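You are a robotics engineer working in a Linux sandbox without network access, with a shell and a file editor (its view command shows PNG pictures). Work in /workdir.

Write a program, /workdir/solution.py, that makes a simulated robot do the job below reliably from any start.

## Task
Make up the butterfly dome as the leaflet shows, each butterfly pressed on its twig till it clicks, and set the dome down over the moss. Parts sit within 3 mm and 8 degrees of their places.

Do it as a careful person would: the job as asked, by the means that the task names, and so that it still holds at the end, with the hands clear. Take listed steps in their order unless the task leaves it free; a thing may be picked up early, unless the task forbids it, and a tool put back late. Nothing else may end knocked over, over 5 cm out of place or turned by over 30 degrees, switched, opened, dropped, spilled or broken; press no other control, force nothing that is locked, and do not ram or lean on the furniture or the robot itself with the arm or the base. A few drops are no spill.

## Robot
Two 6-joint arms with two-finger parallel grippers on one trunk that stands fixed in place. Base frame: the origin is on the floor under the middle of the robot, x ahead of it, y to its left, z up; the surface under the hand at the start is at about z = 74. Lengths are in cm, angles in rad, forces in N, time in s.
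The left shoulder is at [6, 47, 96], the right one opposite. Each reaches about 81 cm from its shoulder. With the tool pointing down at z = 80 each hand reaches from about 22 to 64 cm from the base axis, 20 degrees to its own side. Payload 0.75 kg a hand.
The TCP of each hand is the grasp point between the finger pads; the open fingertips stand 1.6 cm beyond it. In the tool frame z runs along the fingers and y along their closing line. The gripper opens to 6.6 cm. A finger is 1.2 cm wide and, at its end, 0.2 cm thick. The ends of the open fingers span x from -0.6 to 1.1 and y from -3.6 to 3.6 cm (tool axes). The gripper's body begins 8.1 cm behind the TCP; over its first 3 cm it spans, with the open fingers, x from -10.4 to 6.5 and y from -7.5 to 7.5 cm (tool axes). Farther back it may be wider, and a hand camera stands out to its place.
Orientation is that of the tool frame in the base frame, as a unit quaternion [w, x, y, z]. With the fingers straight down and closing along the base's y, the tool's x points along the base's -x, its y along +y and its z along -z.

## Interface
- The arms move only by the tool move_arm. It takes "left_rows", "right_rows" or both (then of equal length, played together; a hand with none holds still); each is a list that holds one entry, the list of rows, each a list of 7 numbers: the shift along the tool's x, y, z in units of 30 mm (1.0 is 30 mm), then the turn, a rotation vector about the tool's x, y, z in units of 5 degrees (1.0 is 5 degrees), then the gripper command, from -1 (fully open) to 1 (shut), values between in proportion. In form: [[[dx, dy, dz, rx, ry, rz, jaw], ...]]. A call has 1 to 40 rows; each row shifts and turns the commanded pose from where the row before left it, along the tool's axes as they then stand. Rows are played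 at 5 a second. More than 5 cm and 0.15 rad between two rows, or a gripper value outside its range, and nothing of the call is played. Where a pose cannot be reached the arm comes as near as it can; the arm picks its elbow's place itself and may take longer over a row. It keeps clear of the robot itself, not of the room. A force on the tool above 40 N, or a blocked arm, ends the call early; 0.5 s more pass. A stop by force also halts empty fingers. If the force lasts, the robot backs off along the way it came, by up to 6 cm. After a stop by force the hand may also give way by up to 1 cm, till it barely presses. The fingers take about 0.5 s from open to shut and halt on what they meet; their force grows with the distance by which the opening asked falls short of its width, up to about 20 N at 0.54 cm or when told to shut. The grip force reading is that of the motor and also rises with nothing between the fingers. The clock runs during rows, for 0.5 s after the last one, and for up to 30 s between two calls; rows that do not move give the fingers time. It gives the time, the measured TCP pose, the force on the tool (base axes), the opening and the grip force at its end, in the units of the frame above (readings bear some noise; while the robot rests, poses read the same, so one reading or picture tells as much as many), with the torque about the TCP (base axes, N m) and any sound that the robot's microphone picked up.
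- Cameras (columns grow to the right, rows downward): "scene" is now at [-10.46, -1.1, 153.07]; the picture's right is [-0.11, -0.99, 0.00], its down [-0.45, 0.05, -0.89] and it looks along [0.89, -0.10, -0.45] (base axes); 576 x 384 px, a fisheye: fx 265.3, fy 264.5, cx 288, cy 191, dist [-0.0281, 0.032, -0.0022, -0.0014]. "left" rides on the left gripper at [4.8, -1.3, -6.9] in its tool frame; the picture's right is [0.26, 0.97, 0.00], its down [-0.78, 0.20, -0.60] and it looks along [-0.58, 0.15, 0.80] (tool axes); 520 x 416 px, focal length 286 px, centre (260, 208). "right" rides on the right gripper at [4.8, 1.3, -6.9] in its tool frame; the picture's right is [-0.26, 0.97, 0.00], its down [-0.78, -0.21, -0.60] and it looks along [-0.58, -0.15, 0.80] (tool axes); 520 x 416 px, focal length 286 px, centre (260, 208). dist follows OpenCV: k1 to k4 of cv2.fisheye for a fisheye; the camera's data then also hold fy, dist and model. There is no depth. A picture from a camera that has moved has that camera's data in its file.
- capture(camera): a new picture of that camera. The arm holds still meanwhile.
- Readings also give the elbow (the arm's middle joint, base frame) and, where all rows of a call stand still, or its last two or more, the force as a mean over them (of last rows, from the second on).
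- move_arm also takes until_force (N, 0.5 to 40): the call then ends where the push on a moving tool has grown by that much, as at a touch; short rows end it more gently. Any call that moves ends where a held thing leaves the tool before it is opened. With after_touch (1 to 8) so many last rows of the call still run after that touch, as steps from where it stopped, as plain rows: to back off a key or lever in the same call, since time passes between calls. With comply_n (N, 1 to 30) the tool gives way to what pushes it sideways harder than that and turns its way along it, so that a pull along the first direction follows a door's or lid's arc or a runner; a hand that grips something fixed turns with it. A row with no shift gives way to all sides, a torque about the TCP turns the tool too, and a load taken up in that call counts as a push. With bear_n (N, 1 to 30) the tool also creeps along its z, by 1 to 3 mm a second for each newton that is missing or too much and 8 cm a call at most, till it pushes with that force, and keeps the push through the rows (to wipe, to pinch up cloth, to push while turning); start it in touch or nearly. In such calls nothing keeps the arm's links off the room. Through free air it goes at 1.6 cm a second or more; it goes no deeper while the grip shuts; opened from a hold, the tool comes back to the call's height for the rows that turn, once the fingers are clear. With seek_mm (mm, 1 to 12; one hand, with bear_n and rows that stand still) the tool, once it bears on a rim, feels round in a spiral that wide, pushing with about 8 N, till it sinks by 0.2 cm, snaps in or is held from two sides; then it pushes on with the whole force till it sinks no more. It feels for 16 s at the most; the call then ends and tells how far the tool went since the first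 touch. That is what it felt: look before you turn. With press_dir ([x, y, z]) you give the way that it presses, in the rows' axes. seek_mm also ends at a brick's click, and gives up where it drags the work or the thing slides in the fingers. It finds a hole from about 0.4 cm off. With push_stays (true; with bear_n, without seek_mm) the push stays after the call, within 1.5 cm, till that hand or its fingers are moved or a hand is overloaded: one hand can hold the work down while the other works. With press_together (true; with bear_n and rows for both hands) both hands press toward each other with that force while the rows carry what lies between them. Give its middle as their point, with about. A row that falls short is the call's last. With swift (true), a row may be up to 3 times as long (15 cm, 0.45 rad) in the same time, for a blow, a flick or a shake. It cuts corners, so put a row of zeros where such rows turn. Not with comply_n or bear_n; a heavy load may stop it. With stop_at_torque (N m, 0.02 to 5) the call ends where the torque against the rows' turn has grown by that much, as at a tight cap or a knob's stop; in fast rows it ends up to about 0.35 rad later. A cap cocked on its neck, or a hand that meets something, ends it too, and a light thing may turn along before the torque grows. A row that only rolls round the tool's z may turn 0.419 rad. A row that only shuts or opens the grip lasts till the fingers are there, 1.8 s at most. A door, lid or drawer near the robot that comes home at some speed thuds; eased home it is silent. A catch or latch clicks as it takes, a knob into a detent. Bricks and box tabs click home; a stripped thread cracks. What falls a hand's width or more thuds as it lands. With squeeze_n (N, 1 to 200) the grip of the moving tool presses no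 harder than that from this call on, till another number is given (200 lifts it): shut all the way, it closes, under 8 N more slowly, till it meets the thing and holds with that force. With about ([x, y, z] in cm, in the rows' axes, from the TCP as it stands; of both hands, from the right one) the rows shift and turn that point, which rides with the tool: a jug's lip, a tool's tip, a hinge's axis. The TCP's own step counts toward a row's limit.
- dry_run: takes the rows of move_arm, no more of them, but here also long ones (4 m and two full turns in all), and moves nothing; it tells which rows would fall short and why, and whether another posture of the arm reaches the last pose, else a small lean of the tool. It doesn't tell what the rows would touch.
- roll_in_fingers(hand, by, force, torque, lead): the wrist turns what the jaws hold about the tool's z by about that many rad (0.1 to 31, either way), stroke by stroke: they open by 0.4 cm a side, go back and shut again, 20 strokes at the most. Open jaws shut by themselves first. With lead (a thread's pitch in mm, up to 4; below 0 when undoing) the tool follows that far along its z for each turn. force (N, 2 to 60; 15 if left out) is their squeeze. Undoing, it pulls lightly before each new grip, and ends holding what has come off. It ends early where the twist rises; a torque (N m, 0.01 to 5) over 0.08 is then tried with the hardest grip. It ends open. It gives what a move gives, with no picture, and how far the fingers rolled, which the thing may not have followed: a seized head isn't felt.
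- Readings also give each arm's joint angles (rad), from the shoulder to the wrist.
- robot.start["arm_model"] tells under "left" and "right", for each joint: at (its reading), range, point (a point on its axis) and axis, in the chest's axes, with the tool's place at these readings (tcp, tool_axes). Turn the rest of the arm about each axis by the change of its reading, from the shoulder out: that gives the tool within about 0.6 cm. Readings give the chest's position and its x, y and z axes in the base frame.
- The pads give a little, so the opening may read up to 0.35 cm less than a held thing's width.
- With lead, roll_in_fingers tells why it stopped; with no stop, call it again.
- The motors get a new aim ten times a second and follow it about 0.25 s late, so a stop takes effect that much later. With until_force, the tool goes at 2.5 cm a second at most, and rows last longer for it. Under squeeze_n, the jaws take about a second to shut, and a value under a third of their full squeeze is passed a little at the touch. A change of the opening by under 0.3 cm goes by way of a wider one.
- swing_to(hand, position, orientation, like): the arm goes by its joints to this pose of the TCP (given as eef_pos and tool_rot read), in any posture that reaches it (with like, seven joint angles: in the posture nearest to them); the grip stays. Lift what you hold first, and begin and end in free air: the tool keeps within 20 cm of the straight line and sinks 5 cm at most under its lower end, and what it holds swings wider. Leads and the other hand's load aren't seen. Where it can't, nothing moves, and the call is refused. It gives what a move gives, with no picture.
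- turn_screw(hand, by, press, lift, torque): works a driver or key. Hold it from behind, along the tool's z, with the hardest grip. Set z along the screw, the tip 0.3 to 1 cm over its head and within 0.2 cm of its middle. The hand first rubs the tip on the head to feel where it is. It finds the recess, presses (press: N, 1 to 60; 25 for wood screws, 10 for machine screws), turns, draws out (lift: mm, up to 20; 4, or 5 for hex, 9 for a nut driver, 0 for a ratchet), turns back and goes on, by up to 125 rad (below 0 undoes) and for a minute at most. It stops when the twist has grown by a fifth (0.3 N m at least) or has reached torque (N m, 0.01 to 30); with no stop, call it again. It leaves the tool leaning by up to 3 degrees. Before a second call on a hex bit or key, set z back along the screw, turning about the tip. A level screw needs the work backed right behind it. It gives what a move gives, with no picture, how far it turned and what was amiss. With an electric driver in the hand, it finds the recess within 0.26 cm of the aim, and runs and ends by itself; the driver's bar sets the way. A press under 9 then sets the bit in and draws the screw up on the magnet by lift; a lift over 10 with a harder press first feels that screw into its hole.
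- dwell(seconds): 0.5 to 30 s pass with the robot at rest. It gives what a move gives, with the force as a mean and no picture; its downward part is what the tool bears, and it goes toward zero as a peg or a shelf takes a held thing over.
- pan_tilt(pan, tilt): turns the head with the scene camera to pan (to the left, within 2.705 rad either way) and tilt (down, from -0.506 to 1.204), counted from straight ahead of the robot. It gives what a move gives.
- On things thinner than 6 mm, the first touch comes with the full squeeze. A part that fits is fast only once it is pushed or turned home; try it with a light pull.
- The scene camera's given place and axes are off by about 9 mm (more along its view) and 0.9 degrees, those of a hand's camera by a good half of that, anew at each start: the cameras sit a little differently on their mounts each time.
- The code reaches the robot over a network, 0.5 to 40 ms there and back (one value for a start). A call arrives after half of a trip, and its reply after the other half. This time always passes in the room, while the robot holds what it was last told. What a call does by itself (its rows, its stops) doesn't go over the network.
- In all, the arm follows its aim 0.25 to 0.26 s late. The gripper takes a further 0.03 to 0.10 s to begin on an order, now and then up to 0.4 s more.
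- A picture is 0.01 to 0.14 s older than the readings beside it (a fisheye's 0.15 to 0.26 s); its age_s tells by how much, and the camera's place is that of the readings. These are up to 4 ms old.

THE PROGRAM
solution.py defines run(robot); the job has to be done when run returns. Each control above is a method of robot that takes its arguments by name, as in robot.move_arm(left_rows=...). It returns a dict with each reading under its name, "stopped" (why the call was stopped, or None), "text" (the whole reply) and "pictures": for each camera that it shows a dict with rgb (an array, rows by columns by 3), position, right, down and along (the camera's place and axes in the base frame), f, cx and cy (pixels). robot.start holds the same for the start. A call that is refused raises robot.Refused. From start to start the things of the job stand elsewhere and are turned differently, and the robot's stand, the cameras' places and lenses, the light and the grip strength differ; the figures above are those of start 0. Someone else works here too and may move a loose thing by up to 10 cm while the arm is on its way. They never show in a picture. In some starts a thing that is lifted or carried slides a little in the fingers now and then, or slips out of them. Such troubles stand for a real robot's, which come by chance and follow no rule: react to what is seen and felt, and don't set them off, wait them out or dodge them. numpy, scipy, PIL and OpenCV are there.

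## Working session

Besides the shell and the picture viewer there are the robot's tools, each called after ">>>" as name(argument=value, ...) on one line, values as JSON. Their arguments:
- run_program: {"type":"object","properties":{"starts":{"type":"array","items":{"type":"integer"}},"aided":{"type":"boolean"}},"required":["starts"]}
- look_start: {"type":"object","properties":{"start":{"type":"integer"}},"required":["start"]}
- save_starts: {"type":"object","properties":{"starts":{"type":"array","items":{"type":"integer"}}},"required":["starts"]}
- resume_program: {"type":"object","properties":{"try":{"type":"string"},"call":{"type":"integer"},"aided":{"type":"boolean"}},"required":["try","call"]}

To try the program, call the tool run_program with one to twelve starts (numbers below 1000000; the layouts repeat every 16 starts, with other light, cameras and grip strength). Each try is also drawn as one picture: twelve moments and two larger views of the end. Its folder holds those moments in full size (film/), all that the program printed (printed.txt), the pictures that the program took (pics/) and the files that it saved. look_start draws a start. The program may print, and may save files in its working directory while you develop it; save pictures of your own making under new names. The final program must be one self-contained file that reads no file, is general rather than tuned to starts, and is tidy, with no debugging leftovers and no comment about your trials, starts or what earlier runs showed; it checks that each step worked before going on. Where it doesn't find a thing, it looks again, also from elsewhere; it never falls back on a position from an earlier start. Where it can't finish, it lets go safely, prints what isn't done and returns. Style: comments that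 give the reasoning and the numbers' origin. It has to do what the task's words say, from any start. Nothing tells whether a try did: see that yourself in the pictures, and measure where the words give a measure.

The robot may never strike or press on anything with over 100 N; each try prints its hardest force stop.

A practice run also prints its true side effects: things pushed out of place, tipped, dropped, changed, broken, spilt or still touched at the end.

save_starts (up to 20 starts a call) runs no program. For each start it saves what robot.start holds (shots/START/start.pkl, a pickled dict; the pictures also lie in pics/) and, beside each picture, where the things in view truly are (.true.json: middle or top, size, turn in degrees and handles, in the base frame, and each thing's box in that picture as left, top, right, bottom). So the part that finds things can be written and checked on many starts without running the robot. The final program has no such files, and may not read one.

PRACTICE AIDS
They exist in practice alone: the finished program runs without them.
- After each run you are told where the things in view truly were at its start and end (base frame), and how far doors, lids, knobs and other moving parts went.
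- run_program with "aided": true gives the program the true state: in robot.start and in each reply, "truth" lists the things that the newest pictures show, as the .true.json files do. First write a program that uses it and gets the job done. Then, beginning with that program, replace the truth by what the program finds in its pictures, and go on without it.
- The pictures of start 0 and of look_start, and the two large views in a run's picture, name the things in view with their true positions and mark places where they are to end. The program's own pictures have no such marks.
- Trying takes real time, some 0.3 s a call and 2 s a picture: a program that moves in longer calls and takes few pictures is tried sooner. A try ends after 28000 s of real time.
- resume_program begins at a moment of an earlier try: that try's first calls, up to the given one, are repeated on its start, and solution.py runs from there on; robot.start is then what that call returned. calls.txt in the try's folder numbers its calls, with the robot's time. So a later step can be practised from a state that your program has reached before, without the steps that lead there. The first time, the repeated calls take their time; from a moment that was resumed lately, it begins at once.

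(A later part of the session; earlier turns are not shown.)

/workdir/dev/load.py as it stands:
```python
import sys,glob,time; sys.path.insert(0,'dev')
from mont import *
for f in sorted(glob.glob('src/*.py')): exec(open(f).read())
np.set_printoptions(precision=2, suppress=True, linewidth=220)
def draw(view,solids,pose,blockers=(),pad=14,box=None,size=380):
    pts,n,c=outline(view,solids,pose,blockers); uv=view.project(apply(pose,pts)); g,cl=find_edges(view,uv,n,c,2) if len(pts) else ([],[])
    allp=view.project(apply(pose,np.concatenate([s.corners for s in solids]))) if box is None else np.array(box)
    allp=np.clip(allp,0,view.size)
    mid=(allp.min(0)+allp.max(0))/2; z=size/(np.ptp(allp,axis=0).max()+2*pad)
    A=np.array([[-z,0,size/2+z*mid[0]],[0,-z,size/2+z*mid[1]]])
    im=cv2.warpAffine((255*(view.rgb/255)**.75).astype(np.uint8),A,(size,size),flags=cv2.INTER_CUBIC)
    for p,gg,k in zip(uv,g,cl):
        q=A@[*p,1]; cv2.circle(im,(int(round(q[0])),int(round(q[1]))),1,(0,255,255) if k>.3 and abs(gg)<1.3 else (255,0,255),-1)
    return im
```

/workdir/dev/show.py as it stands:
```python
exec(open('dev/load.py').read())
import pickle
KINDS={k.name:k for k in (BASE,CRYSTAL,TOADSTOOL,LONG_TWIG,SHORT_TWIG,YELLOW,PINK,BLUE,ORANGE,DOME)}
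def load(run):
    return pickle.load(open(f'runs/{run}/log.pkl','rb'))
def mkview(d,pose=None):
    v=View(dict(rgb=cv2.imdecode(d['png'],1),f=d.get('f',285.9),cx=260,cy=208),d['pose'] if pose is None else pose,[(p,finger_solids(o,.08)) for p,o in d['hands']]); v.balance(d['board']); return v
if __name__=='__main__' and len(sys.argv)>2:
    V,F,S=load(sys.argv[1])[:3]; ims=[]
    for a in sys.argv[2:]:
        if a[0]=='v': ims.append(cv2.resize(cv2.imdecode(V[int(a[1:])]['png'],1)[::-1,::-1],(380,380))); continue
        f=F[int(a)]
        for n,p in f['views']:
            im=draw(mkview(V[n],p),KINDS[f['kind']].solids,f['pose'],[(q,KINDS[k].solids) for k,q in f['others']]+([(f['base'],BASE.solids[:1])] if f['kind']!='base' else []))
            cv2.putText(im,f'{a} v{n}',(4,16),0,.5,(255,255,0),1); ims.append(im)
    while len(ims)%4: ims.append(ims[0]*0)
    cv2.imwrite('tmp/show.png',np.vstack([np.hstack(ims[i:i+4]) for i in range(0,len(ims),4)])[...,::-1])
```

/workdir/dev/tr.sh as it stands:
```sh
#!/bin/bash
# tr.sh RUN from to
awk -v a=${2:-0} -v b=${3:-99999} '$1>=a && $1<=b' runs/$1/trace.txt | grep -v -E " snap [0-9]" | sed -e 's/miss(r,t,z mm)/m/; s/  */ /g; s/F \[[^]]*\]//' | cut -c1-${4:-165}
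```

```bash
cd /workdir && cat dev/presses.py; python3 dev/presses.py 024_start70 | cut -c1-200; grep -E "PLAN|CHECK" runs/024_start70/trace.txt | cut -c1-170
```

```text
import re,sys,numpy as np
num=lambda s:np.array([float(x) for x in s.split()])
for run in sys.argv[1:]:
    L=open(f'runs/{run}/trace.txt').read().split('\n'); cur=None
    for i,l in enumerate(L):
        m=re.search(r'glide (.) to \[([^\]]*)\] miss\S+ mm\) \[([^\]]*)\]',l)
        if m and cur is None: side,goal,miss=m[1],num(m[2]),num(m[3])
        w=re.search(r'fit \d+ base .*?\] \[.*?\] \[([^\]]*)\]',l)
        if w: bz=num(w[1])[2]
        if ' PRESS' in l: cur=[]; continue
        if cur is not None:
            n=re.search(r'foot \[([^\]]*)\]',l)
            if n: cur.append(num(n[1]))
            elif 'TEXT' not in l:
                ok='RELEASE' in [x.split()[1] for x in L[i:i+9] if x and x.split()[1] in('RELEASE','glide')][:1]
                r=goal[:2]-[6,47 if side=='l' else -47]; r/=np.linalg.norm(r); t=np.array([-r[1],r[0]])
                try: z0=bz
                except: z0=75
                print('OK' if ok else '--',side,'%+.1f %+.1f |'%tuple(miss[:2]),' '.join('(%+.0f %+.0f %.0f)'%(100*(c-goal)[:2]@r,100*(c-goal)[:2]@t,10*(c[2]-z0)) for c in cur[:8])); cur=None
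-- l -0.7 -0.3 | (-8 -2 4) (-4 -1 1) (+10 +3 1) (+15 -4 0) (+18 -7 0) (+28 -10 -0) (+21 -10 -6) (+20 -11 -7)
-- l -0.2 +0.6 | (-6 -1 4) (-5 -3 1) (+4 -3 0) (+7 -5 -3) (+7 -3 -5) (+7 -3 -8) (+6 -7 -10) (+5 -3 -12)
-- l +0.2 -0.4 | (+6 -5 4) (+17 +3 4) (+20 +3 2) (+34 +4 1) (+47 +6 2) (+55 +8 2)
-- l -0.1 -0.5 | (+31 +1 6) (+38 +1 5) (+30 +1 1) (+35 +2 1) (+40 +1 1) (+46 +2 1)
-- l -0.7 +0.2 | (-10 +2 2) (+0 +2 1) (+7 +2 1) (+27 +0 1) (+37 +2 1) (+45 +3 1) (+57 +3 1)
OK l +0.0 +0.5 | (-1 -4 5) (+2 -8 2) (+9 -6 1) (+18 +2 -1) (+16 +1 -3) (+18 +4 -5) (+16 +4 -6) (+14 +4 -8)
-- l +0.1 -0.6 | (-1 +1 4) (-7 -0 2) (-9 +0 1) (-1 -2 -0) (+3 -4 -4) (+2 -5 -7) (+7 -5 -8) (+0 -6 -10)
-- l +0.4 +0.5 | (+3 -3 2) (-6 -4 0) (+4 -11 -0) (+17 -19 -0) (+23 -30 -1) (+26 -30 -1)
-- l +0.4 -0.1 | (+15 +2 6) (+19 +15 5) (+10 +15 2) (-2 +13 -0) (+9 +15 -0) (+20 +10 -1) (+26 -11 -2) (+28 -13 -3)
-- l -0.9 -0.2 | (-3 -2 2) (-6 -3 0) (-7 -6 0) (+8 -4 0) (+14 -6 0) (+23 -10 -0)
-- l -0.3 -0.3 | (+3 +4 4) (+16 +10 3) (+19 +10 3) (+15 +3 1) (+23 +4 0) (+24 +6 -0)
-- l -0.4 -0.1 | (-1 +9 2) (+6 +10 2) (+12 +9 2) (+21 +1 1) (+26 -7 1)
OK l +0.5 +0.2 | (+2 +4 3) (-4 +5 2) (-2 +6 0) (-10 -8 -4) (-8 -5 -5) (-11 -5 -9) (-12 -7 -11) (+0 -12 -12)
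OK l -0.0 +0.1 | (+4 -3 5) (+19 -8 4) (+20 -4 2) (+18 -1 0) (+17 +3 -1) (+13 +9 -3) (+5 +8 -6) (+4 +10 -9)
-- l -0.7 +0.1 | (-3 +1 4) (-2 +1 1) (-3 +0 -0) (+5 -4 -0) (+25 -0 -0) (+40 +1 -1) (+51 -2 -0)
-- l +0.2 -1.2 | (+10 -6 6) (+15 -5 5) (+24 -6 3) (+18 -8 1) (+18 -6 -0) (+28 -5 -0) (+33 -7 0)
-- l -0.6 -0.3 | (-3 -10 4) (-2 -11 1) (+7 -10 0) (+24 -12 0) (+36 -12 0) (+46 -11 0)
-- l -0.0 -0.3 | (+9 +1 5) (+11 +3 2) (+19 +2 1) (+28 +2 1) (+28 +2 -1) (+19 +5 -3) (+13 +2 -6) (+11 +6 -9)
-- l +0.2 -0.7 | (+1 -13 5) (+12 -12 5) (+10 -14 3) (+11 -13 0) (+13 -13 -1) (+24 -12 -1) (+38 -10 -1)
-- l +0.4 -0.4 | (-1 -4 4) (+1 +0 2) (+6 +0 -0) (+19 +2 -1) (+30 +1 -1) (+40 -2 -1) (+39 -6 -2)
-- l -1.2 -0.1 | (+18 -6 6) (+21 -2 5) (+18 -3 3) (+19 -6 1) (+18 -7 -1) (+25 -11 -2) (+7 -13 -5) (-0 -11 -9)
OK l -0.1 +0.6 | (-2 +4 50) (+0 +0 48) (+3 -6 46) (+4 -8 42) (+6 -5 42) (+4 -4 41)
OK r +0.3 -0.4 | (+2 +1 51) (+3 -1 49) (+9 +2 47) (+20 +3 47) (+15 +0 43) (+11 +4 42) (+13 +5 41)
OK l -0.1 -0.8 | (-9 +4 84) (-8 +1 81) (-4 +2 79) (-13 +9 75)
-- r -0.6 -0.4 | (+5 -1 84) (+20 +2 85) (+23 +1 84) (+19 +2 83) (+6 -1 80) (+9 -3 79)
OK r -0.5 +0.2 | (-6 +5 86) (-5 +3 83) (+5 +5 81) (+12 +3 81) (+27 +8 81) (+10 +6 77) (+11 +6 76) (+12 +8 74)
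OK r -0.3 -0.8 | (+9 +2 6) (+23 +4 4) (+31 +5 2) (+3 +4 -3) (+10 +5 -4) (+2 +10 -6) (+4 +9 -8) (+18 +11 -8)
169 PLAN crystal in the rear hole from [55.85 25.64 77.79] 0.87 left [55.87 25.63 79.08] tilt 25 head -34 crystal  0.2s
232 CHECK crystal in the rear hole True [-0.04  0.05 -0.06] lean 0.6 yaw 0
238 PLAN toadstool in the middle hole from [56.12 10.51 78.44] 0.82 left [56.08 10.53 78.8 ] tilt 30 head -25 toadstoo 0.5s
238 PLAN toadstool in the middle hole from [30.5  16.06 78.56] 0.82 right [30.46 15.96 78.92] tilt 35 head 66 toadstoo 0.7s
300 CHECK toadstool in the middle hole True [ 0.   -0.01 -0.08] lean 0.9 yaw -25
307 PLAN toadstool in the front hole from [30.5  16.06 78.56] 0.80 left [30.51 16.08 78.92] tilt 25 head 66 toadstoo 1.0s
436 CHECK toadstool in the front hole True [-0.02  0.   -0.  ] lean 0.4 yaw -116
442 PLAN long twig in the rear right hole from [46.46 19.12 79.6 ] 1.02 left [46.5  19.11 81.48] tilt 25 head -29 long twi 1.2s
442 PLAN long twig in the rear right hole from [34.53 19.32 79.57] 1.02 left [34.54 19.26 81.45] tilt 30 head 95 long twi 1.2s
686 CHECK long twig in the rear right hole True [ 0.14 -0.05 -0.15] lean 0.6 yaw 121
696 PLAN short twig in the front right hole from [40.45 19.14 77.31] 0.79 left [40.46 19.09 79.79] tilt 30 head 92 short tw 0.8s
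696 PLAN short twig in the front right hole from [52.49 19.08 76.94] 0.76 left [52.51 19.12 79.42] tilt 30 head -125 short tw 0.7s
772 CHECK short twig in the front right hole True [ 0.03  0.01 -0.15] lean 0.2 yaw -125
780 PLAN long twig in the rear left hole from [46.46 19.12 79.6 ] 1.06 left [46.5  19.11 81.48] tilt 25 head -29 long twi 1.3s
915 CHECK long twig in the rear left hole True [ 0.07 -0.07 -0.06] lean 0.5 yaw 12
920 PLAN short twig in the front left hole from [52.49 19.08 76.94] 0.82 left [52.5  19.07 79.43] tilt 25 head -35 short tw 0.8s
1037 CHECK short twig in the front left hole True [ 0.06 -0.09 -0.15] lean 0.6 yaw -20
1042 PLAN yellow butterfly on the front left twig from [ 32.68 -11.65  77.52] 0.94 left [ 32.79 -11.43  78.26] tilt 30 head -34 yellow b 0.3s
1106 CHECK yellow butterfly on the front left twig True [0.02 0.03 0.1 ] lean 2.4 yaw 1
1117 PLAN pink butterfly on the front right twig from [ 40.12 -20.18  77.36] 0.64 right [ 40.33 -20.34  78.1 ] tilt 20 head 32 pink but 0.2s
1192 CHECK pink butterfly on the front right twig True [-0.03  0.02  0.08] lean 2.2 yaw 0
1198 PLAN blue butterfly on the rear left twig from [ 40.16 -11.7   77.44] 0.83 left [ 40.21 -11.44  78.17] tilt 35 head -34 blue but 0.3s
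1267 CHECK blue butterfly on the rear left twig True [-0.03 -0.    0.05] lean 1.3 yaw 0
1275 PLAN orange butterfly on the rear right twig from [ 32.61 -20.12  77.33] 0.81 right [ 32.6  -20.42  78.05] tilt 40 head 32 orange b 0.2s
1382 CHECK orange butterfly on the rear right twig True [-0.03 -0.15  0.08] lean 1.6 yaw -0
1389 PLAN dome over the moss from [ 52.04 -16.83  90.13] 1.01 right [ 51.95 -16.89  91.37] tilt 35 head 33 dome ove 0.2s
1481 CHECK dome over the moss True [ 0.02  0.07 -0.04] lean 0.1 yaw 20
```

```bash
cd /workdir && dev/tr.sh 024_start70 470 690 150 | grep -v -E "nudge|glide|PRESS" | head -70; grep " cal " runs/024_start70/trace.txt | tail -3 | cut -c1-220
```

```text
474 fit 97 long twig [0.83] [197] [34.42 19.19 78.01] lean 4.5 yaw -35 moved [ 0.1 -0.62 -0.04] 
474 BRING call 264
489 travel left [47.23 -0.08 85.93] tilt 34 head -110 miss [ 0.21 -0.11 0.47] q [-0.68 0.97 0.79 -0.58 1.2 1.4 ] call 266
489 INSERT call 266
489 POST_WATCHER call 266
501 travel right [33.93 1.34 86.97] tilt 40 head -1 miss [-0.1 0.05 0.05] q [ 1.27 0.69 1.33 -0.79 1.05 1.68] call 268
501 fit 98 base [0.61 0.88] [120 329] [44.89 3.17 77.49] lean 0.0 yaw 1 moved [-0.03 -0.12 0. ] 
501 fit 101 long twig [0.84 0.15] [204 71] [47.81 0.33 79.91] lean 0.6 yaw 122 moved [0.01 0.14 0. ] 
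501 fit 102 long twig [0.86 0.28] [214 61] [47.81 0.35 79.91] lean 1.2 yaw 127 moved [-0.24 -0.46 0.45] 
501 fit 103 long twig [0.85 0.17] [203 66] [47.81 0.34 79.9 ] lean 0.6 yaw 122 moved [0.13 0.58 0.67] 
501 fit 104 long twig [0.85 0.3 ] [210 60] [47.89 0.33 79.92] lean 1.9 yaw 119 moved [-0.35 -1.1 -0.26] 
501 fit 105 long twig [0.85 0.19] [203 63] [47.81 0.34 79.91] lean 0.7 yaw 121 moved [ 0.24 0.77 -0.44] 
501 fit 106 long twig [0.88 0.35] [216 60] [47.81 0.35 79.92] lean 1.7 yaw 125 moved [-0.12 -0.26 -0.65] 
501 fit 107 long twig [0.34 0.82] [212 61] [47.81 0.4 79.96] lean 3.4 yaw 121 moved [0.45 1.47 0. ] 
501 fit 108 long twig [0.88 0.4 ] [208 60] [47.82 0.35 79.93] lean 2.3 yaw 121 moved [0.02 0.16 0.03] 
501 WATCH offset [0.4 0.23 3.64] lean 2.3
506 fit 109 base [0.89 0.86] [177 315] [44.88 3.16 77.49] lean 0.0 yaw 1 moved [-0.01 -0.02 0. ] 
506 fit 112 long twig [0.82 0.28] [203 67] [47.24 0.25 77.64] lean 2.8 yaw 122 moved [-0. 0.02 -0.03] 
506 fit 113 long twig [0.79 0.26] [203 68] [47.25 0.25 77.64] lean 3.2 yaw 124 moved [-0.23 -0.62 0.39] 
506 fit 114 long twig [0.8 0.28] [200 72] [47.25 0.26 77.64] lean 3.4 yaw 123 moved [0.14 0.43 0.65] 
506 fit 115 long twig [0.81 0.26] [200 72] [47.22 0.27 77.64] lean 3.5 yaw 123 moved [-0.44 -1.18 -0.39] 
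506 fit 116 long twig [0.8 0.25] [201 71] [47.25 0.26 77.64] lean 3.5 yaw 123 moved [ 0.24 0.67 -0.45] 
506 fit 117 long twig [0.81 0.27] [202 67] [47.25 0.25 77.64] lean 3.2 yaw 124 moved [-0.13 -0.37 -0.71] 
506 fit 118 long twig [0.8 0.3] [202 67] [47.26 0.24 77.64] lean 2.8 yaw 121 moved [0.47 1.28 0. ] 
506 fit 119 long twig [0.8 0.25] [202 72] [47.25 0.25 77.64] lean 3.2 yaw 122 moved [ 0. 0.02 -0.03] 
506 WATCH offset [-0.17 0.16 1.34] lean 2.8
523 fit 120 base [0.21 0.84] [136 310] [44.84 3.21 77.49] lean 0.0 yaw 1 moved [-0.04 0.05 -0. ] 
523 fit 123 long twig [0.88 0.14] [139 58] [47.39 0.21 76.16] lean 3.3 yaw 122 moved [-0.09 0.19 -0.11] 
523 fit 124 long twig [0.88 0.29] [141 49] [47.41 0.23 76.15] lean 2.4 yaw 118 moved [-0.3 -0.4 0.34] 
523 fit 125 long twig [0.88 0.14] [139 58] [47.4 0.27 76.17] lean 4.8 yaw 123 moved [0.06 0.69 0.56] 
523 fit 126 long twig [0.68 0.14] [135 80] [47.45 0.48 76.97] lean 10.1 yaw 122 moved [-0.45 -0.78 0.4 ] 
523 fit 127 long twig [0.87 0.14] [139 59] [47.4 0.28 76.18] lean 5.1 yaw 122 moved [ 0.16 0.88 -0.55] 
523 fit 128 long twig [0.59 0.71] [179 41] [47.4 0.13 76.65] lean 2.8 yaw 128 moved [-0.21 -0.32 -0.27] 
523 fit 129 long twig [0.86 0.17] [140 54] [47.44 0.2 76.16] lean 2.9 yaw 125 moved [ 0.41 1.46 -0.14] 
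523 fit 130 long twig [0.85 0.2 ] [142 54] [47.41 0.25 76.16] lean 3.6 yaw 126 moved [-0.07 0.24 -0.11] 
523 WATCH offset [-0. -0.03 0.36] lean 2.8
528 fit 131 base [0.58 0.87] [123 324] [44.87 3.22 77.49] lean 0.0 yaw 2 moved [0.03 0.01 0. ] 
528 fit 134 long twig [0.71 0.63] [222 59] [47.38 0.24 79.64] lean 2.3 yaw 121 moved [ 0.11 -0.06 -0.19] 
528 WATCH offset [-0.08 0.04 3.34] lean 2.3
533 fit 135 base [0.67 0.84] [182 313] [44.89 3.2 77.49] lean 0.0 yaw 2 moved [ 0.02 -0.02 0. ] 
533 fit 138 long twig [0.87 0.11] [207 61] [47.31 0.07 77.86] lean 0.4 yaw 121 moved [-0.04 -0.19 -0.25] 
533 fit 139 long twig [0.78 0.29] [206 72] [47.38 0.47 77.81] lean 4.4 yaw 123 moved [-0.21 -0.43 0.12] 
533 fit 140 long twig [0.75 0.31] [203 72] [47.35 0.47 77.81] lean 4.5 yaw 119 moved [0.14 0.61 0.38] 
533 fit 141 long twig [0.76 0.29] [202 75] [47.33 0.48 77.8 ] lean 5.0 yaw 129 moved [-0.44 -0.96 -0.67] 
533 fit 142 long twig [0.71 0.37] [207 62] [47.34 0.23 78.11] lean 1.8 yaw 127 moved [ 0.23 0.61 -0.43] 
533 fit 143 long twig [0.88 0.29] [221 58] [47.32 0.1 77.87] lean 0.5 yaw 126 moved [-0.17 -0.56 -0.92] 
533 fit 144 long twig [0.87 0.36] [230 59] [47.34 0.11 77.88] lean 0.9 yaw 124 moved [ 0.42 1.07 -0.18] 
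533 fit 145 long twig [0.74 0.32] [204 73] [47.41 0.47 77.81] lean 4.6 yaw 130 moved [ 0.06 0.21 -0.3 ] 
533 WATCH offset [-0.13 -0.06 1.59] lean 0.9
553 fit 146 base [0.36 0.86] [107 324] [44.89 3.22 77.49] lean 0.0 yaw 2 moved [-0. 0.01 0. ] 
553 fit 149 long twig [0.84 0.27] [219 62] [47.43 0.32 79.67] lean 2.0 yaw 123 moved [0.02 0.48 0.11] 
553 fit 150 long twig [0.81 0.46] [227 63] [47.44 0.31 79.68] lean 0.6 yaw 128 moved [-0.22 -0.16 0.54] 
553 fit 151 long twig [0.81 0.46] [227 63] [47.44 0.32 79.68] lean 0.7 yaw 129 moved [0.16 0.88 0.79] 
553 fit 152 long twig [0.79 0.48] [221 63] [47.41 0.32 79.68] lean 0.7 yaw 121 moved [-0.44 -0.75 -0.22] 
553 fit 153 long twig [0.77 0.49] [226 63] [47.43 0.32 79.68] lean 1.0 yaw 119 moved [ 0.26 1.11 -0.31] 
553 fit 154 long twig [0.8 0.48] [235 63] [47.44 0.32 79.68] lean 0.9 yaw 129 moved [-0.1 0.07 -0.56] 
553 fit 155 long twig [0.8 0.48] [228 63] [47.51 0.3 79.68] lean 0.9 yaw 129 moved [0.56 1.73 0.11] 
553 fit 156 long twig [0.82 0.48] [232 63] [47.44 0.32 79.68] lean 1.3 yaw 128 moved [0.02 0.48 0.12] 
553 WATCH offset [-0.04 0.13 3.39] lean 1.3
558 fit 157 base [0.72 0.89] [145 318] [44.9 3.21 77.49] lean 0.0 yaw 1 moved [ 0.01 -0.01 0. ] 
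558 fit 160 long twig [0.8 0.06] [206 69] [47.61 0.17 78.67] lean 3.8 yaw 121 moved [-0.01 -0.03 -0.01] 
558 fit 161 long twig [0.81 0.11] [208 66] [47.61 0.18 78.67] lean 4.0 yaw 120 moved [-0.25 -0.64 0.43] 
558 fit 162 long twig [0.8 0.05] [208 66] [47.61 0.18 78.67] lean 4.1 yaw 121 moved [0.12 0.4 0.66] 
558 fit 163 long twig [0.77 0.06] [196 66] [47.59 0.19 78.67] lean 4.6 yaw 123 moved [-0.45 -1.21 -0.43] 
558 fit 164 long twig [0.8 0.12] [201 74] [47.63 0.2 78.68] lean 4.5 yaw 124 moved [ 0.24 0.63 -0.44] 
558 fit 165 long twig [0.81 0.07] [205 69] [47.61 0.18 78.67] lean 4.0 yaw 121 moved [-0.14 -0.44 -0.68] 
558 fit 166 long twig [0.74 0.31] [220 59] [47.6 0.14 78.66] lean 0.3 yaw 119 moved [0.43 1.2 0.07] 
558 fit 167 long twig [0.81 0.06] [207 66] [47.61 0.18 78.67] lean 4.0 yaw 123 moved [-0.01 -0.02 -0.01] 
558 WATCH offset [ 0.13 -0.03 2.37] lean 0.3
576 fit 168 base [0.63 0.9 ] [100 326] [44.9 3.21 77.49] lean 0.0 yaw 2 moved [-0. 0. 0.] 
142   cal ['base', 'fingers'] [-0.11  0.08  0.29 -1.15  0.31  1.27  0.06 -0.11  0.26] [-0.27  0.38 -0.29  0.16  0.1   0.18] [44.81  3.2  77.49] lean 0.0 yaw -1 0.4s
158   cal ['base', 'fingers'] [-1.05  0.24 -0.24  1.38 -2.35 -0.63  0.24  0.34  0.1 ] [-0.12  0.16 -0.24 -0.17 -0.11  0.02] [44.84  3.19 77.49] lean 0.0 yaw -1 0.5s
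165   cal ['base', 'fingers'] [-1.05  0.28 -0.24  1.37 -2.36 -0.63  0.28  0.35  0.1 ] [-0.13  0.15 -0.25 -0.17 -0.12  0.08] [44.83  3.2  77.49] lean 0.0 yaw -1 0.5s
```

```bash
cd /workdir && python3 dev/show.py 024_start70 109 112 157 160 && grep -E " fit (99|100|110|111|158|159) " runs/024_start70/trace.txt; python3 - <<'E'
import pickle,numpy as np
np.set_printoptions(precision=2,suppress=True)
V,F=pickle.load(open('runs/024_start70/log.pkl','rb'))[:2]
for i,f in enumerate(F):
    if f['kind']=='base' and len(f['views'])==1 and i<330:
        n=f['views'][0][0]; print(i,V[n]['side'][0],int(V[n]['t']),(f['pose']-f['guess'])[:3,3],end=' | ' if i%2 else '\n')
E
```

```text
4 l 204 [-0.01  0.02  0.03]
5 r 204 [-0.01  0.    0.  ] | 8 l 209 [-0.01  0.01  0.02]
9 r 209 [ 0.    0.03 -0.03] | 12 l 223 [ 0.01 -0.01  0.  ]
13 r 223 [-0.01  0.05 -0.05] | 23 l 232 [-0.01  0.03 -0.01] | 24 r 232 [ 0.02 -0.01 -0.03]
30 l 273 [-0.02  0.01  0.03]
31 r 273 [ 0.02  0.01 -0.01] | 34 l 278 [ 0.01 -0.01 -0.02]
35 r 278 [ 0.01 -0.01  0.02] | 38 l 291 [ 0.    0.   -0.02]
39 r 291 [-0.03 -0.01 -0.01] | 49 l 300 [ 0.02 -0.01 -0.04] | 50 r 300 [ 0.04 -0.02 -0.04]
56 l 349 [ 0.01  0.   -0.04]
57 r 349 [ 0.04 -0.05 -0.01] | 60 l 354 [ 0.01  0.   -0.03]
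61 r 354 [ 0.01 -0.02 -0.03] | 64 l 367 [ 0.01  0.01 -0.02]
65 r 367 [ 0.03 -0.04 -0.03] | 68 l 370 [ 0.01  0.   -0.01]
69 r 370 [ 0.   -0.02 -0.04] | 72 l 387 [ 0.03 -0.   -0.04]
73 r 387 [ 0.02 -0.04 -0.04] | 76 l 392 [ 0.01 -0.   -0.02]
77 r 392 [-0.01 -0.01 -0.06] | 80 l 406 [ 0.01  0.   -0.01]
81 r 406 [-0.   -0.05 -0.02] | 84 l 411 [ 0.01 -0.   -0.02]
85 r 411 [-0.01 -0.02 -0.04] | 88 l 427 [ 0.03 -0.   -0.03]
89 r 427 [-0.02 -0.03 -0.07] | 92 l 435 [ 0.03 -0.01 -0.05]
93 r 435 [ 0.   -0.03 -0.06] | 99 l 501 [ 0.03 -0.05  0.04] | 100 r 501 [ 0.02  0.04 -0.04]
110 l 505 [0.03 0.01 0.05]
111 r 505 [ 0.03  0.04 -0.06] | 121 l 523 [ 0.06 -0.    0.11] | 122 r 523 [ 0.05  0.01 -0.07]
132 l 528 [ 0.04 -0.05  0.04]
133 r 528 [ 0.05  0.02 -0.07] | 136 l 533 [0.05 0.01 0.07]
137 r 533 [ 0.03  0.05 -0.06] | 147 l 553 [ 0.04 -0.08  0.07] | 148 r 553 [ 0.05  0.03 -0.07]
158 l 558 [0.05 0.03 0.08]
159 r 558 [ 0.03  0.03 -0.05] | 169 l 575 [0.06 0.02 0.1 ] | 170 r 575 [ 0.04  0.03 -0.06]
180 l 581 [0.07 0.02 0.1 ]
181 r 581 [ 0.04  0.02 -0.05] | 191 l 600 [ 0.06 -0.07  0.06] | 192 r 600 [ 0.05  0.01 -0.07]
202 l 605 [0.07 0.03 0.09]
203 r 605 [ 0.04  0.02 -0.06] | 213 l 627 [ 0.06 -0.08  0.06] | 214 r 627 [ 0.04  0.01 -0.05]
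224 l 632 [ 0.03 -0.    0.04]
225 r 632 [ 0.03  0.03 -0.04] | 235 l 651 [ 0.08 -0.04  0.04] | 236 r 651 [ 0.04  0.02 -0.05]
246 l 656 [0.05 0.06 0.16]
247 r 656 [ 0.03  0.01 -0.05] | 257 l 677 [0.12 0.02 0.06] | 258 r 677 [ 0.04  0.02 -0.06]
261 l 685 [-0.04 -0.04  0.11] | 262 r 685 [ 0.03  0.01 -0.05]
268 l 745 [-0.02 -0.01  0.03]
269 r 745 [0.04 0.06 0.02] | 279 l 749 [-0.   -0.   -0.01] | 280 r 749 [0.05 0.06 0.02]
290 l 764 [-0.01  0.    0.02]
291 r 764 [ 0.03  0.03 -0.  ] | 294 l 772 [-0.02 -0.01  0.02]
295 r 772 [ 0.04  0.04 -0.01] | 301 l 816 [-0.01 -0.01 -0.01] | 302 r 816 [ 0.02 -0.01  0.02]
312 l 821 [ 0.   -0.   -0.01]
313 r 821 [ 0.   -0.01  0.02] | 323 l 835 [ 0.01 -0.02 -0.04] | 324 r 835 [ 0.01 -0.01  0.04]
```

View /workdir/tmp/show.png

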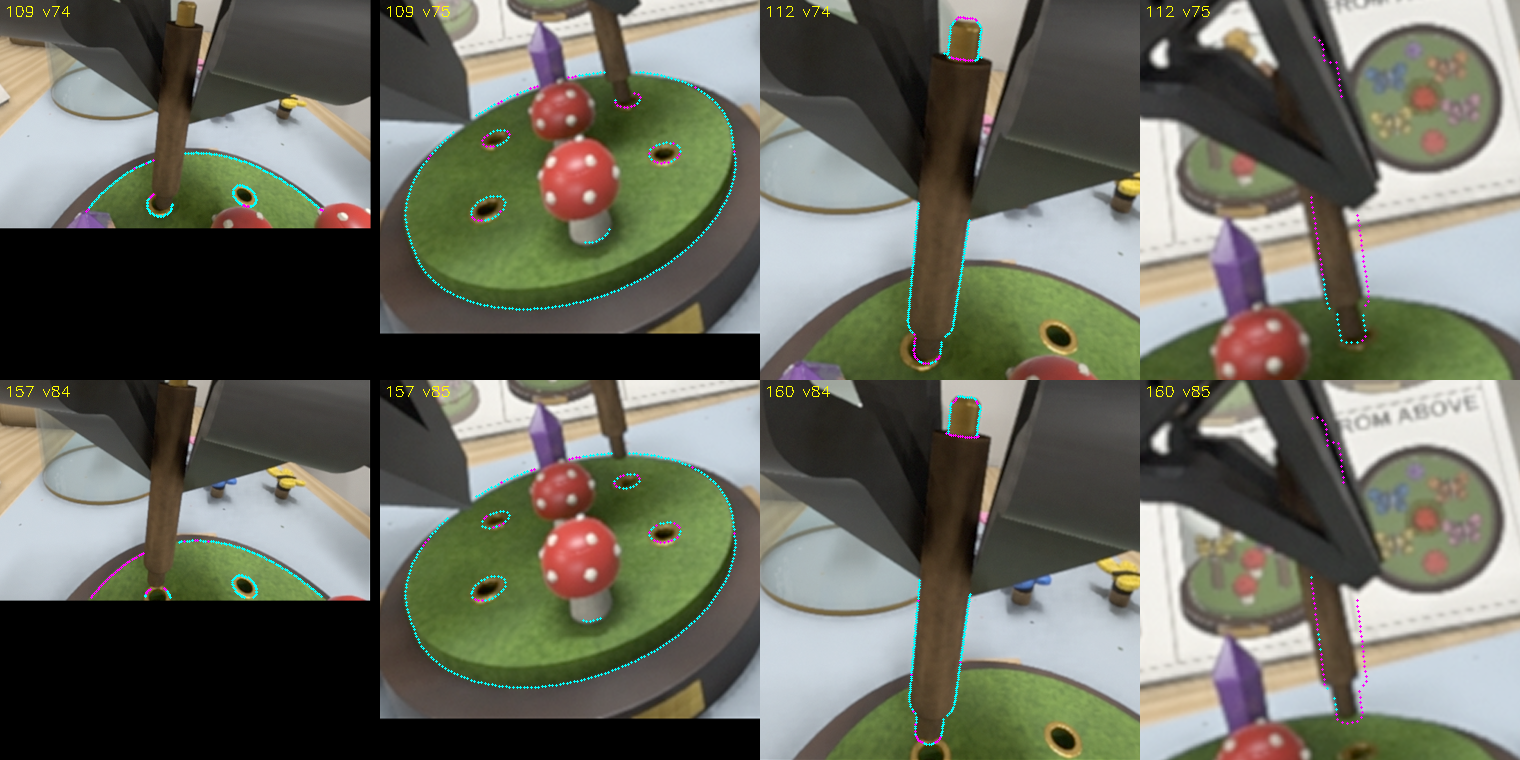

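```bash
cd /workdir && grep -E "found|PLAN|CHECK|FAILED|jaw 0 " runs/024_start71/trace.txt | awk '$1<330 || ($1>815 && $1<940)' | cut -c1-170; grep -E "fit [0-9]+ crystal" runs/024_start71/trace.txt | cut -c1-140 | head -30
```

```text
110    found dome [ 52.18 -20.7   75.07] lean 0.2 yaw 4
110    found crystal [26.93  9.85 74.75] lean 89.0 yaw 151
110    found toadstool [60.03 11.94 73.87] lean 0.0 yaw -1
110    found toadstool [27.76 14.5  75.11] lean 0.1 yaw -7
110    found long twig [45.63 15.17 75.26] lean 0.5 yaw 11
110    found short twig [39.64 15.06 75.27] lean 0.3 yaw 7
110    found short twig [51.67 15.31 75.2 ] lean 0.2 yaw -10
110    found long twig [33.66 15.01 75.3 ] lean 0.5 yaw 22
110    found yellow butterfly [ 32.97 -16.77  77.23] lean 51.4 yaw -3
110    found pink butterfly [ 40.43 -24.37  76.16] lean 0.2 yaw 1
110    found blue butterfly [ 40.25 -15.88  76.18] lean 0.4 yaw 1
110    found orange butterfly [ 32.93 -24.52  76.17] lean 0.0 yaw 1
166 PLAN crystal in the rear hole from [25.33 12.02 74.79] 0.00 right [25.08 12.22 75.55] tilt 41 head 127 stopover 6.3s
166 PLAN toadstool in the middle hole from [60.07 11.91 77.28] 0.80 left [60.03 11.92 77.64] tilt 30 head -1 toadstoo 0.4s
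166 PLAN toadstool in the middle hole from [27.82 14.53 78.52] 0.80 right [27.8  14.48 78.88] tilt 30 head 73 toadstoo 0.6s
189     jaw 0 -> 2.4 6.7 call 59
190     jaw 0 -> 2.34 29.4 call 60
237 CHECK toadstool in the middle hole True [ 0.04  0.01 -0.05] lean 0.4 yaw -51
244 PLAN crystal in the rear hole from [25.33 12.02 74.79] 0.00 left [25.42 11.84 75.15] tilt -37 head -53 stopover 6.4s
244 PLAN toadstool in the front hole from [27.82 14.53 78.52] 0.80 right [27.8  14.48 78.88] tilt 30 head 73 toadstoo 0.9s
272     jaw 0 -> 2.37 6.8 call 108
273     jaw 0 -> 2.33 29.2 call 109
828 FAILED the yellow butterfly isn't where it was
858    found yellow butterfly [ 32.85 -16.03  76.08] lean 0.1 yaw 1
858 PLAN yellow butterfly on the front left twig from [ 32.84 -16.03  77.42] 0.85 right [ 33.12 -16.14  78.14] tilt 15 head 34 yellow b 0.3s
871     jaw 0 -> 3.91 8.3 call 471
873     jaw 0 -> 3.87 29.4 call 472
925 CHECK yellow butterfly on the front left twig True [0.07 0.04 0.03] lean 2.4 yaw -1
931 PLAN pink butterfly on the front right twig from [ 40.4  -24.37  77.5 ] 0.78 right [ 40.61 -24.21  78.24] tilt 20 head -32 pink but 0.3s
358   fit 47 crystal [0.92] [133] [26.94  9.76 74.77] lean 88.8 yaw 150 moved [-0.03 -0.12  0.02] 
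372   fit 48 crystal [0.73] [139] [27.    9.6  77.69] lean 88.6 yaw 153 moved [ 0.02  0.   -0.05] 
396   fit 49 crystal [0.94 0.  ] [129   0] [45.93 26.93 75.62] lean 85.8 yaw 150 moved [-0.08  0.02  0.03] 
415   fit 51 crystal [0.98] [122] [45.93 26.76 75.64] lean 86.0 yaw 149 moved [ 0.   -0.17  0.02] 
429   fit 52 crystal [0.93] [132] [45.85 26.65 78.49] lean 87.2 yaw 150 moved [0.11 0.03 0.03] 
452   fit 56 crystal [0.75 0.39] [130  54] [49.86 -1.   79.61] lean 5.2 yaw -61 moved [ 0.03 -0.2   0.01] 
452   fit 57 crystal [0.87 0.55] [160  53] [49.83 -0.93 79.64] lean 4.5 yaw -79 moved [-0.   -0.7   0.61] 
452   fit 58 crystal [0.87 0.53] [161  53] [49.84 -0.94 79.64] lean 4.5 yaw -79 moved [0.   0.42 0.61] 
452   fit 59 crystal [0.87 0.55] [162  53] [49.84 -0.93 79.64] lean 4.5 yaw -79 moved [ 0.01 -0.99  0.04] 
452   fit 60 crystal [0.86 0.57] [160  53] [49.83 -0.93 79.64] lean 4.4 yaw -79 moved [ 0.01  0.44 -0.51] 
452   fit 61 crystal [0.85 0.57] [161  53] [49.84 -0.94 79.64] lean 4.5 yaw -79 moved [ 0.01 -0.7  -0.52] 
452   fit 62 crystal [0.86 0.55] [160  53] [49.83 -0.93 79.64] lean 4.5 yaw -79 moved [ 0.01  0.69 -0.16] 
452   fit 63 crystal [0.86 0.55] [160  53] [49.84 -0.93 79.64] lean 4.4 yaw -79 moved [ 0.01 -0.14  0.05] 
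457   fit 67 crystal [0.68 0.47] [133  51] [49.67 -0.94 78.4 ] lean 1.5 yaw -60 moved [ 0.03 -0.05 -0.02] 
457   fit 68 crystal [0.83 0.53] [163  51] [49.64 -0.89 78.42] lean 0.8 yaw -78 moved [ 0.01 -0.6   0.53] 
457   fit 69 crystal [0.81 0.55] [161  51] [49.64 -0.89 78.42] lean 0.8 yaw -78 moved [0.01 0.53 0.61] 
457   fit 70 crystal [0.83 0.55] [161  51] [49.65 -0.88 78.42] lean 0.8 yaw -78 moved [ 0.01 -0.84 -0.02] 
457   fit 71 crystal [0.82 0.51] [162  51] [49.64 -0.89 78.42] lean 0.8 yaw -78 moved [-0.01  0.61 -0.51] 
457   fit 72 crystal [0.83 0.57] [163  51] [49.64 -0.88 78.43] lean 0.7 yaw -79 moved [-0.   -0.51 -0.6 ] 
457   fit 73 crystal [0.82 0.55] [161  51] [49.65 -0.89 78.42] lean 0.9 yaw -78 moved [-0.    0.83 -0.18] 
457   fit 74 crystal [0.83 0.55] [163  51] [49.64 -0.88 78.42] lean 0.7 yaw -79 moved [0.   0.01 0.01] 
471   fit 78 crystal [0.6  0.48] [104  31] [49.37 -0.76 76.14] lean 3.7 yaw -61 moved [-0.19  0.19 -0.09] 
471   fit 79 crystal [0.77 0.38] [91 29] [49.59 -1.41 76.18] lean 5.7 yaw -70 moved [ 0.04 -1.07  0.46] 
471   fit 80 crystal [0.74 0.24] [88 29] [49.59 -1.59 76.17] lean 7.7 yaw -68 moved [ 0.04 -0.12  0.55] 
471   fit 81 crystal [0.86 0.58] [103  31] [49.59 -0.82 76.17] lean 1.9 yaw -78 moved [ 0.03 -0.72 -0.09] 
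471   fit 82 crystal [0.79 0.25] [85 32] [49.59 -1.59 76.2 ] lean 8.0 yaw -66 moved [ 0.01 -0.03 -0.55] 
471   fit 83 crystal [0.8  0.34] [95 29] [49.58 -1.35 76.18] lean 5.2 yaw -72 moved [ 0.02 -0.92 -0.66] 
471   fit 84 crystal [0.79 0.23] [85 31] [49.6  -1.59 76.2 ] lean 8.3 yaw -67 moved [ 0.03  0.19 -0.2 ] 
471   fit 85 crystal [0.78 0.34] [91 29] [49.59 -1.45 76.18] lean 6.1 yaw -70 moved [ 0.03 -0.49 -0.05] 
479   fit 89 crystal [0.77 0.79] [87 48] [49.58 -0.77 76.23] lean 0.6 yaw -63 moved [ 0.02  0.01 -0.06] 
```

```bash
cd /workdir && for s in 48 49 50 51 52 54; do echo "== $s"; awk '/DROP .*butterfly/{p=1} p' runs/023_start$s/trace.txt | grep -E "DROP|found|PLAN|FAILED|CHECK" | head -14 | sed -e 's/  */ /g' | cut -c1-170; done
```

```text
== 48
988 DROP pink butterfly [ 45.16 -18.81 90.02]
1012 FAILED the pink butterfly can't be made out in the fingers
1088 found pink butterfly [ 46.28 -17.44 75.38] lean 34.9 yaw 24
1088 PLAN pink butterfly on the front right twig from [ 45.53 -17.24 76.47] 0.01 right [ 44.27 -17.56 76.7 ] tilt -22 head -162 stopover 2.6s
1124 FAILED the fingers closed to 0.4 on the pink butterfly
1162 found pink butterfly [ 47.86 -17.72 75.36] lean 39.2 yaw 29
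1162 PLAN pink butterfly on the front right twig from [ 48.1 -16.91 76.41] 0.00 left [ 48.88 -16.82 76.15] tilt -48 head -1 pink but 0.1s
1162 FAILED the pink butterfly can't be gripped
1186 found pink butterfly [ 47.84 -17.75 75.43] lean 39.1 yaw 28
1186 PLAN pink butterfly on the front right twig from [ 48.08 -16.95 76.48] 0.00 left [ 48.87 -16.86 76.22] tilt -48 head -2 pink but 0.1s
1186 FAILED the pink butterfly can't be gripped
1210 found pink butterfly [ 47.86 -17.75 75.36] lean 39.3 yaw 28
1210 PLAN pink butterfly on the front right twig from [ 48.09 -16.94 76.41] 0.00 left [ 48.87 -16.84 76.15] tilt -47 head -1 pink but 0.1s
1210 FAILED the pink butterfly can't be gripped
== 49
== 50
1181 DROP pink butterfly [ 43.97 -25.39 85.18]
1203 FAILED the pink butterfly can't be made out in the fingers
1274 found pink butterfly [ 41.39 -29.61 76.74] lean 170.1 yaw -134
1274 PLAN pink butterfly on the front right twig from [ 41.24 -29.43 75.42] 0.00 right [ 40.9 -30.15 77.02] tilt -41 head -136 stopover 3.4s
1297 FAILED the pink butterfly isn't where it was
1334 found pink butterfly [ 40.79 -29.36 76.88] lean 173.7 yaw 129
1334 PLAN pink butterfly on the front right twig from [ 40.87 -29.47 75.55] 0.00 right [ 41.13 -29.97 77.25] tilt -36 head -61 stopover 4.4s
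1364 DROP pink butterfly [ 41.43 -20.78 84.39]
1394 CHECK stopover False [-0.24 0.13 0.33] lean 0.7 yaw 0
1397 FAILED the right arm was stopped: it fell short
1398 FAILED the right arm was stopped: it fell short
1426 found pink butterfly [ 44.17 -20.73 75.78] lean 57.2 yaw -31
1426 PLAN pink butterfly on the front right twig from [ 44.56 -19.66 76.51] 0.05 right [ 44.22 -19.79 78.15] tilt -1 head 64 stopover 2.0s
1444 FAILED the fingers closed to 1.4 on the pink butterfly
== 51
642 DROP pink butterfly [ 44.12 -30.39 85.76]
664 FAILED the pink butterfly can't be made out in the fingers
732 found pink butterfly [ 39.58 -32.22 76.46] lean 176.1 yaw 67
732 PLAN pink butterfly on the front right twig from [ 39.54 -32.29 75.12] 0.00 left [ 39.26 -33.07 75.17] tilt 63 head 87 pink but 2.5s
732 FAILED the pink butterfly can't be gripped
761 found pink butterfly [ 39.56 -32.03 76.83] lean 176.9 yaw 22
761 PLAN pink butterfly on the front right twig from [ 39.51 -32.07 75.49] 0.00 left [ 39.23 -32.85 75.53] tilt 62 head 88 pink but 2.8s
761 FAILED the pink butterfly can't be gripped
786 found pink butterfly [ 39.54 -32.07 76.92] lean 176.7 yaw 8
786 PLAN pink butterfly on the front right twig from [ 39.49 -32.09 75.58] 0.00 left [ 39.22 -32.88 75.62] tilt 62 head 88 pink but 2.6s
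786 FAILED the pink butterfly can't be gripped
812 found pink butterfly [ 39.57 -32.05 76.82] lean 177.7 yaw -24
812 PLAN pink butterfly on the front right twig from [ 39.52 -32.06 75.48] 0.00 left [ 39.26 -32.84 75.49] tilt 61 head 88 pink but 2.5s
812 FAILED the pink butterfly can't be gripped
== 52
516 DROP pink butterfly [ 47.15 -13.76 92.68]
537 FAILED the pink butterfly can't be made out in the fingers
589 found pink butterfly [ 46.19 -14.84 74.56] lean 51.9 yaw 29
589 PLAN pink butterfly on the front right twig from [ 46.48 -15.86 75.38] 0.00 left [ 47.28 -15.65 75.36] tilt -42 head -14 pink but 1.4s
589 FAILED the pink butterfly can't be gripped
616 found pink butterfly [ 46.04 -13.88 75.55] lean 49.6 yaw 25
616 PLAN pink butterfly on the front right twig from [ 46.26 -14.88 76.42] 0.00 left [ 47.07 -14.73 76.38] tilt -44 head -17 pink but 1.5s
616 FAILED the pink butterfly can't be gripped
643 found pink butterfly [ 46.07 -13.86 75.49] lean 49.7 yaw 26
643 PLAN pink butterfly on the front right twig from [ 46.29 -14.86 76.36] 0.00 left [ 47.1 -14.7 76.33] tilt -44 head -17 pink but 1.5s
643 FAILED the pink butterfly can't be gripped
669 found pink butterfly [ 46.04 -13.89 75.56] lean 49.4 yaw 26
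669 PLAN pink butterfly on the front right twig from [ 46.27 -14.88 76.43] 0.00 left [ 47.09 -14.73 76.39] tilt -44 head -17 pink but 1.7s
669 FAILED the pink butterfly can't be gripped
== 54
420 DROP pink butterfly [39.77 -9.21 85.08]
447 FAILED the pink butterfly can't be made out in the fingers
500 found pink butterfly [41.09 -9.01 75.63] lean 55.8 yaw 32
500 PLAN pink butterfly on the front right twig from [42.01 -8.41 76.39] -0.00 left [42.52 -8.36 75.74] tilt -56 head 13 pink but 2.4s
500 FAILED the pink butterfly can't be gripped
527 found pink butterfly [41.08 -8.96 75.58] lean 55.6 yaw 32
527 PLAN pink butterfly on the front right twig from [42.01 -8.36 76.34] -0.00 left [42.51 -8.31 75.69] tilt -57 head 12 pink but 2.5s
527 FAILED the pink butterfly can't be gripped
552 found pink butterfly [41.06 -8.96 75.62] lean 55.7 yaw 33
552 PLAN pink butterfly on the front right twig from [41.99 -8.37 76.39] -0.00 left [42.49 -8.32 75.73] tilt -57 head 12 pink but 2.6s
552 FAILED the pink butterfly can't be gripped
578 found pink butterfly [41.07 -8.98 75.64] lean 55.8 yaw 33
578 PLAN pink butterfly on the front right twig from [42. -8.38 76.41] -0.00 left [42.5 -8.33 75.75] tilt -57 head 13 pink but 2.4s
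578 FAILED the pink butterfly can't be gripped
```

```bash
cd /workdir && cat dev/slides.py; python3 dev/slides.py 024_start{65,66,67,68,70,71,72,75,76,77,78,79} | cut -c1-220; grep -c "left the tool" runs/02[0-3]_*/trace.txt | grep -v ":0"
```

```text
import re,sys,numpy as np
for run in sys.argv[1:]:
    last=None; out=[]
    for l in open(f'runs/{run}/trace.txt'):
        m=re.match(r'(\d+)\s+fit (\d+) ([a-z ]+) \[([^\]]*)\].*moved \[([^\]]*)\]',l)
        if m and m[3]!='base':
            key=(m[1],m[3])
            if key!=last:
                d=np.array(m[5].split(),float)
                if np.linalg.norm(d)>.5: out.append(f"{m[1]}s #{m[2]} {m[3][:9]} {d} sh[{' '.join(m[4].split())}]")
            last=key
    print(run,' | '.join(out))
024_start65 
024_start66 265s #20 toadstool [-0.41 -0.47  0.1 ] sh[0.49] | 280s #21 toadstool [0.41 0.42 0.57] sh[0.84] | 1264s #273 dome [ 0.55 -0.13  0.02] sh[0.81 0.48]
024_start67 468s #72 long twig [ 0.33  0.35 -0.21] sh[0.89]
024_start68 446s #80 long twig [ 0.01 -0.52  0.26] sh[0.9]
024_start70 459s #96 long twig [-0.21  0.58 -0.01] sh[0.75] | 474s #97 long twig [ 0.1  -0.62 -0.04] sh[0.83] | 576s #171 long twig [0.11 0.39 0.35] sh[0.87 0.1] | 715s #265 short twi [-0.08  0.67  0.01] sh[0.83] | 730s 
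024_start71 
024_start72 400s #58 long twig [ 0.28  0.32 -0.3 ] sh[0.9] | 414s #59 long twig [-0.2  -0.44  0.25] sh[0.82] | 579s #117 long twig [-0.52 -0.19 -0.14] sh[0.94] | 1140s #246 dome [ 0.77 -0.12  0.01] sh[0.75 0.34] | 1167s 
024_start75 623s #144 long twig [ 0.38  0.17 -0.31] sh[0.79] | 680s #164 long twig [-0.46  0.21  0.07] sh[0.88 0.56]
024_start76 431s #65 long twig [ 0.06  0.46 -0.23] sh[0.93] | 628s #111 long twig [ 0.42 -0.17 -0.26] sh[0.96]
024_start77 565s #103 long twig [-0.35 -0.46  0.09] sh[0.9 0.16]
024_start78 
024_start79 570s #78 long twig [0.24 0.62 0.08] sh[0.74] | 601s #83 long twig [-0.12 -0.07 -0.51] sh[0.57 0.66] | 766s #180 long twig [ 0.44 -0.49 -0.15] sh[0.93] | 1391s #356 dome [ 0.74 -0.13  0.04] sh[0.65 0.55] | 141
runs/023_start49/trace.txt:2
runs/023_start63/trace.txt:2
```

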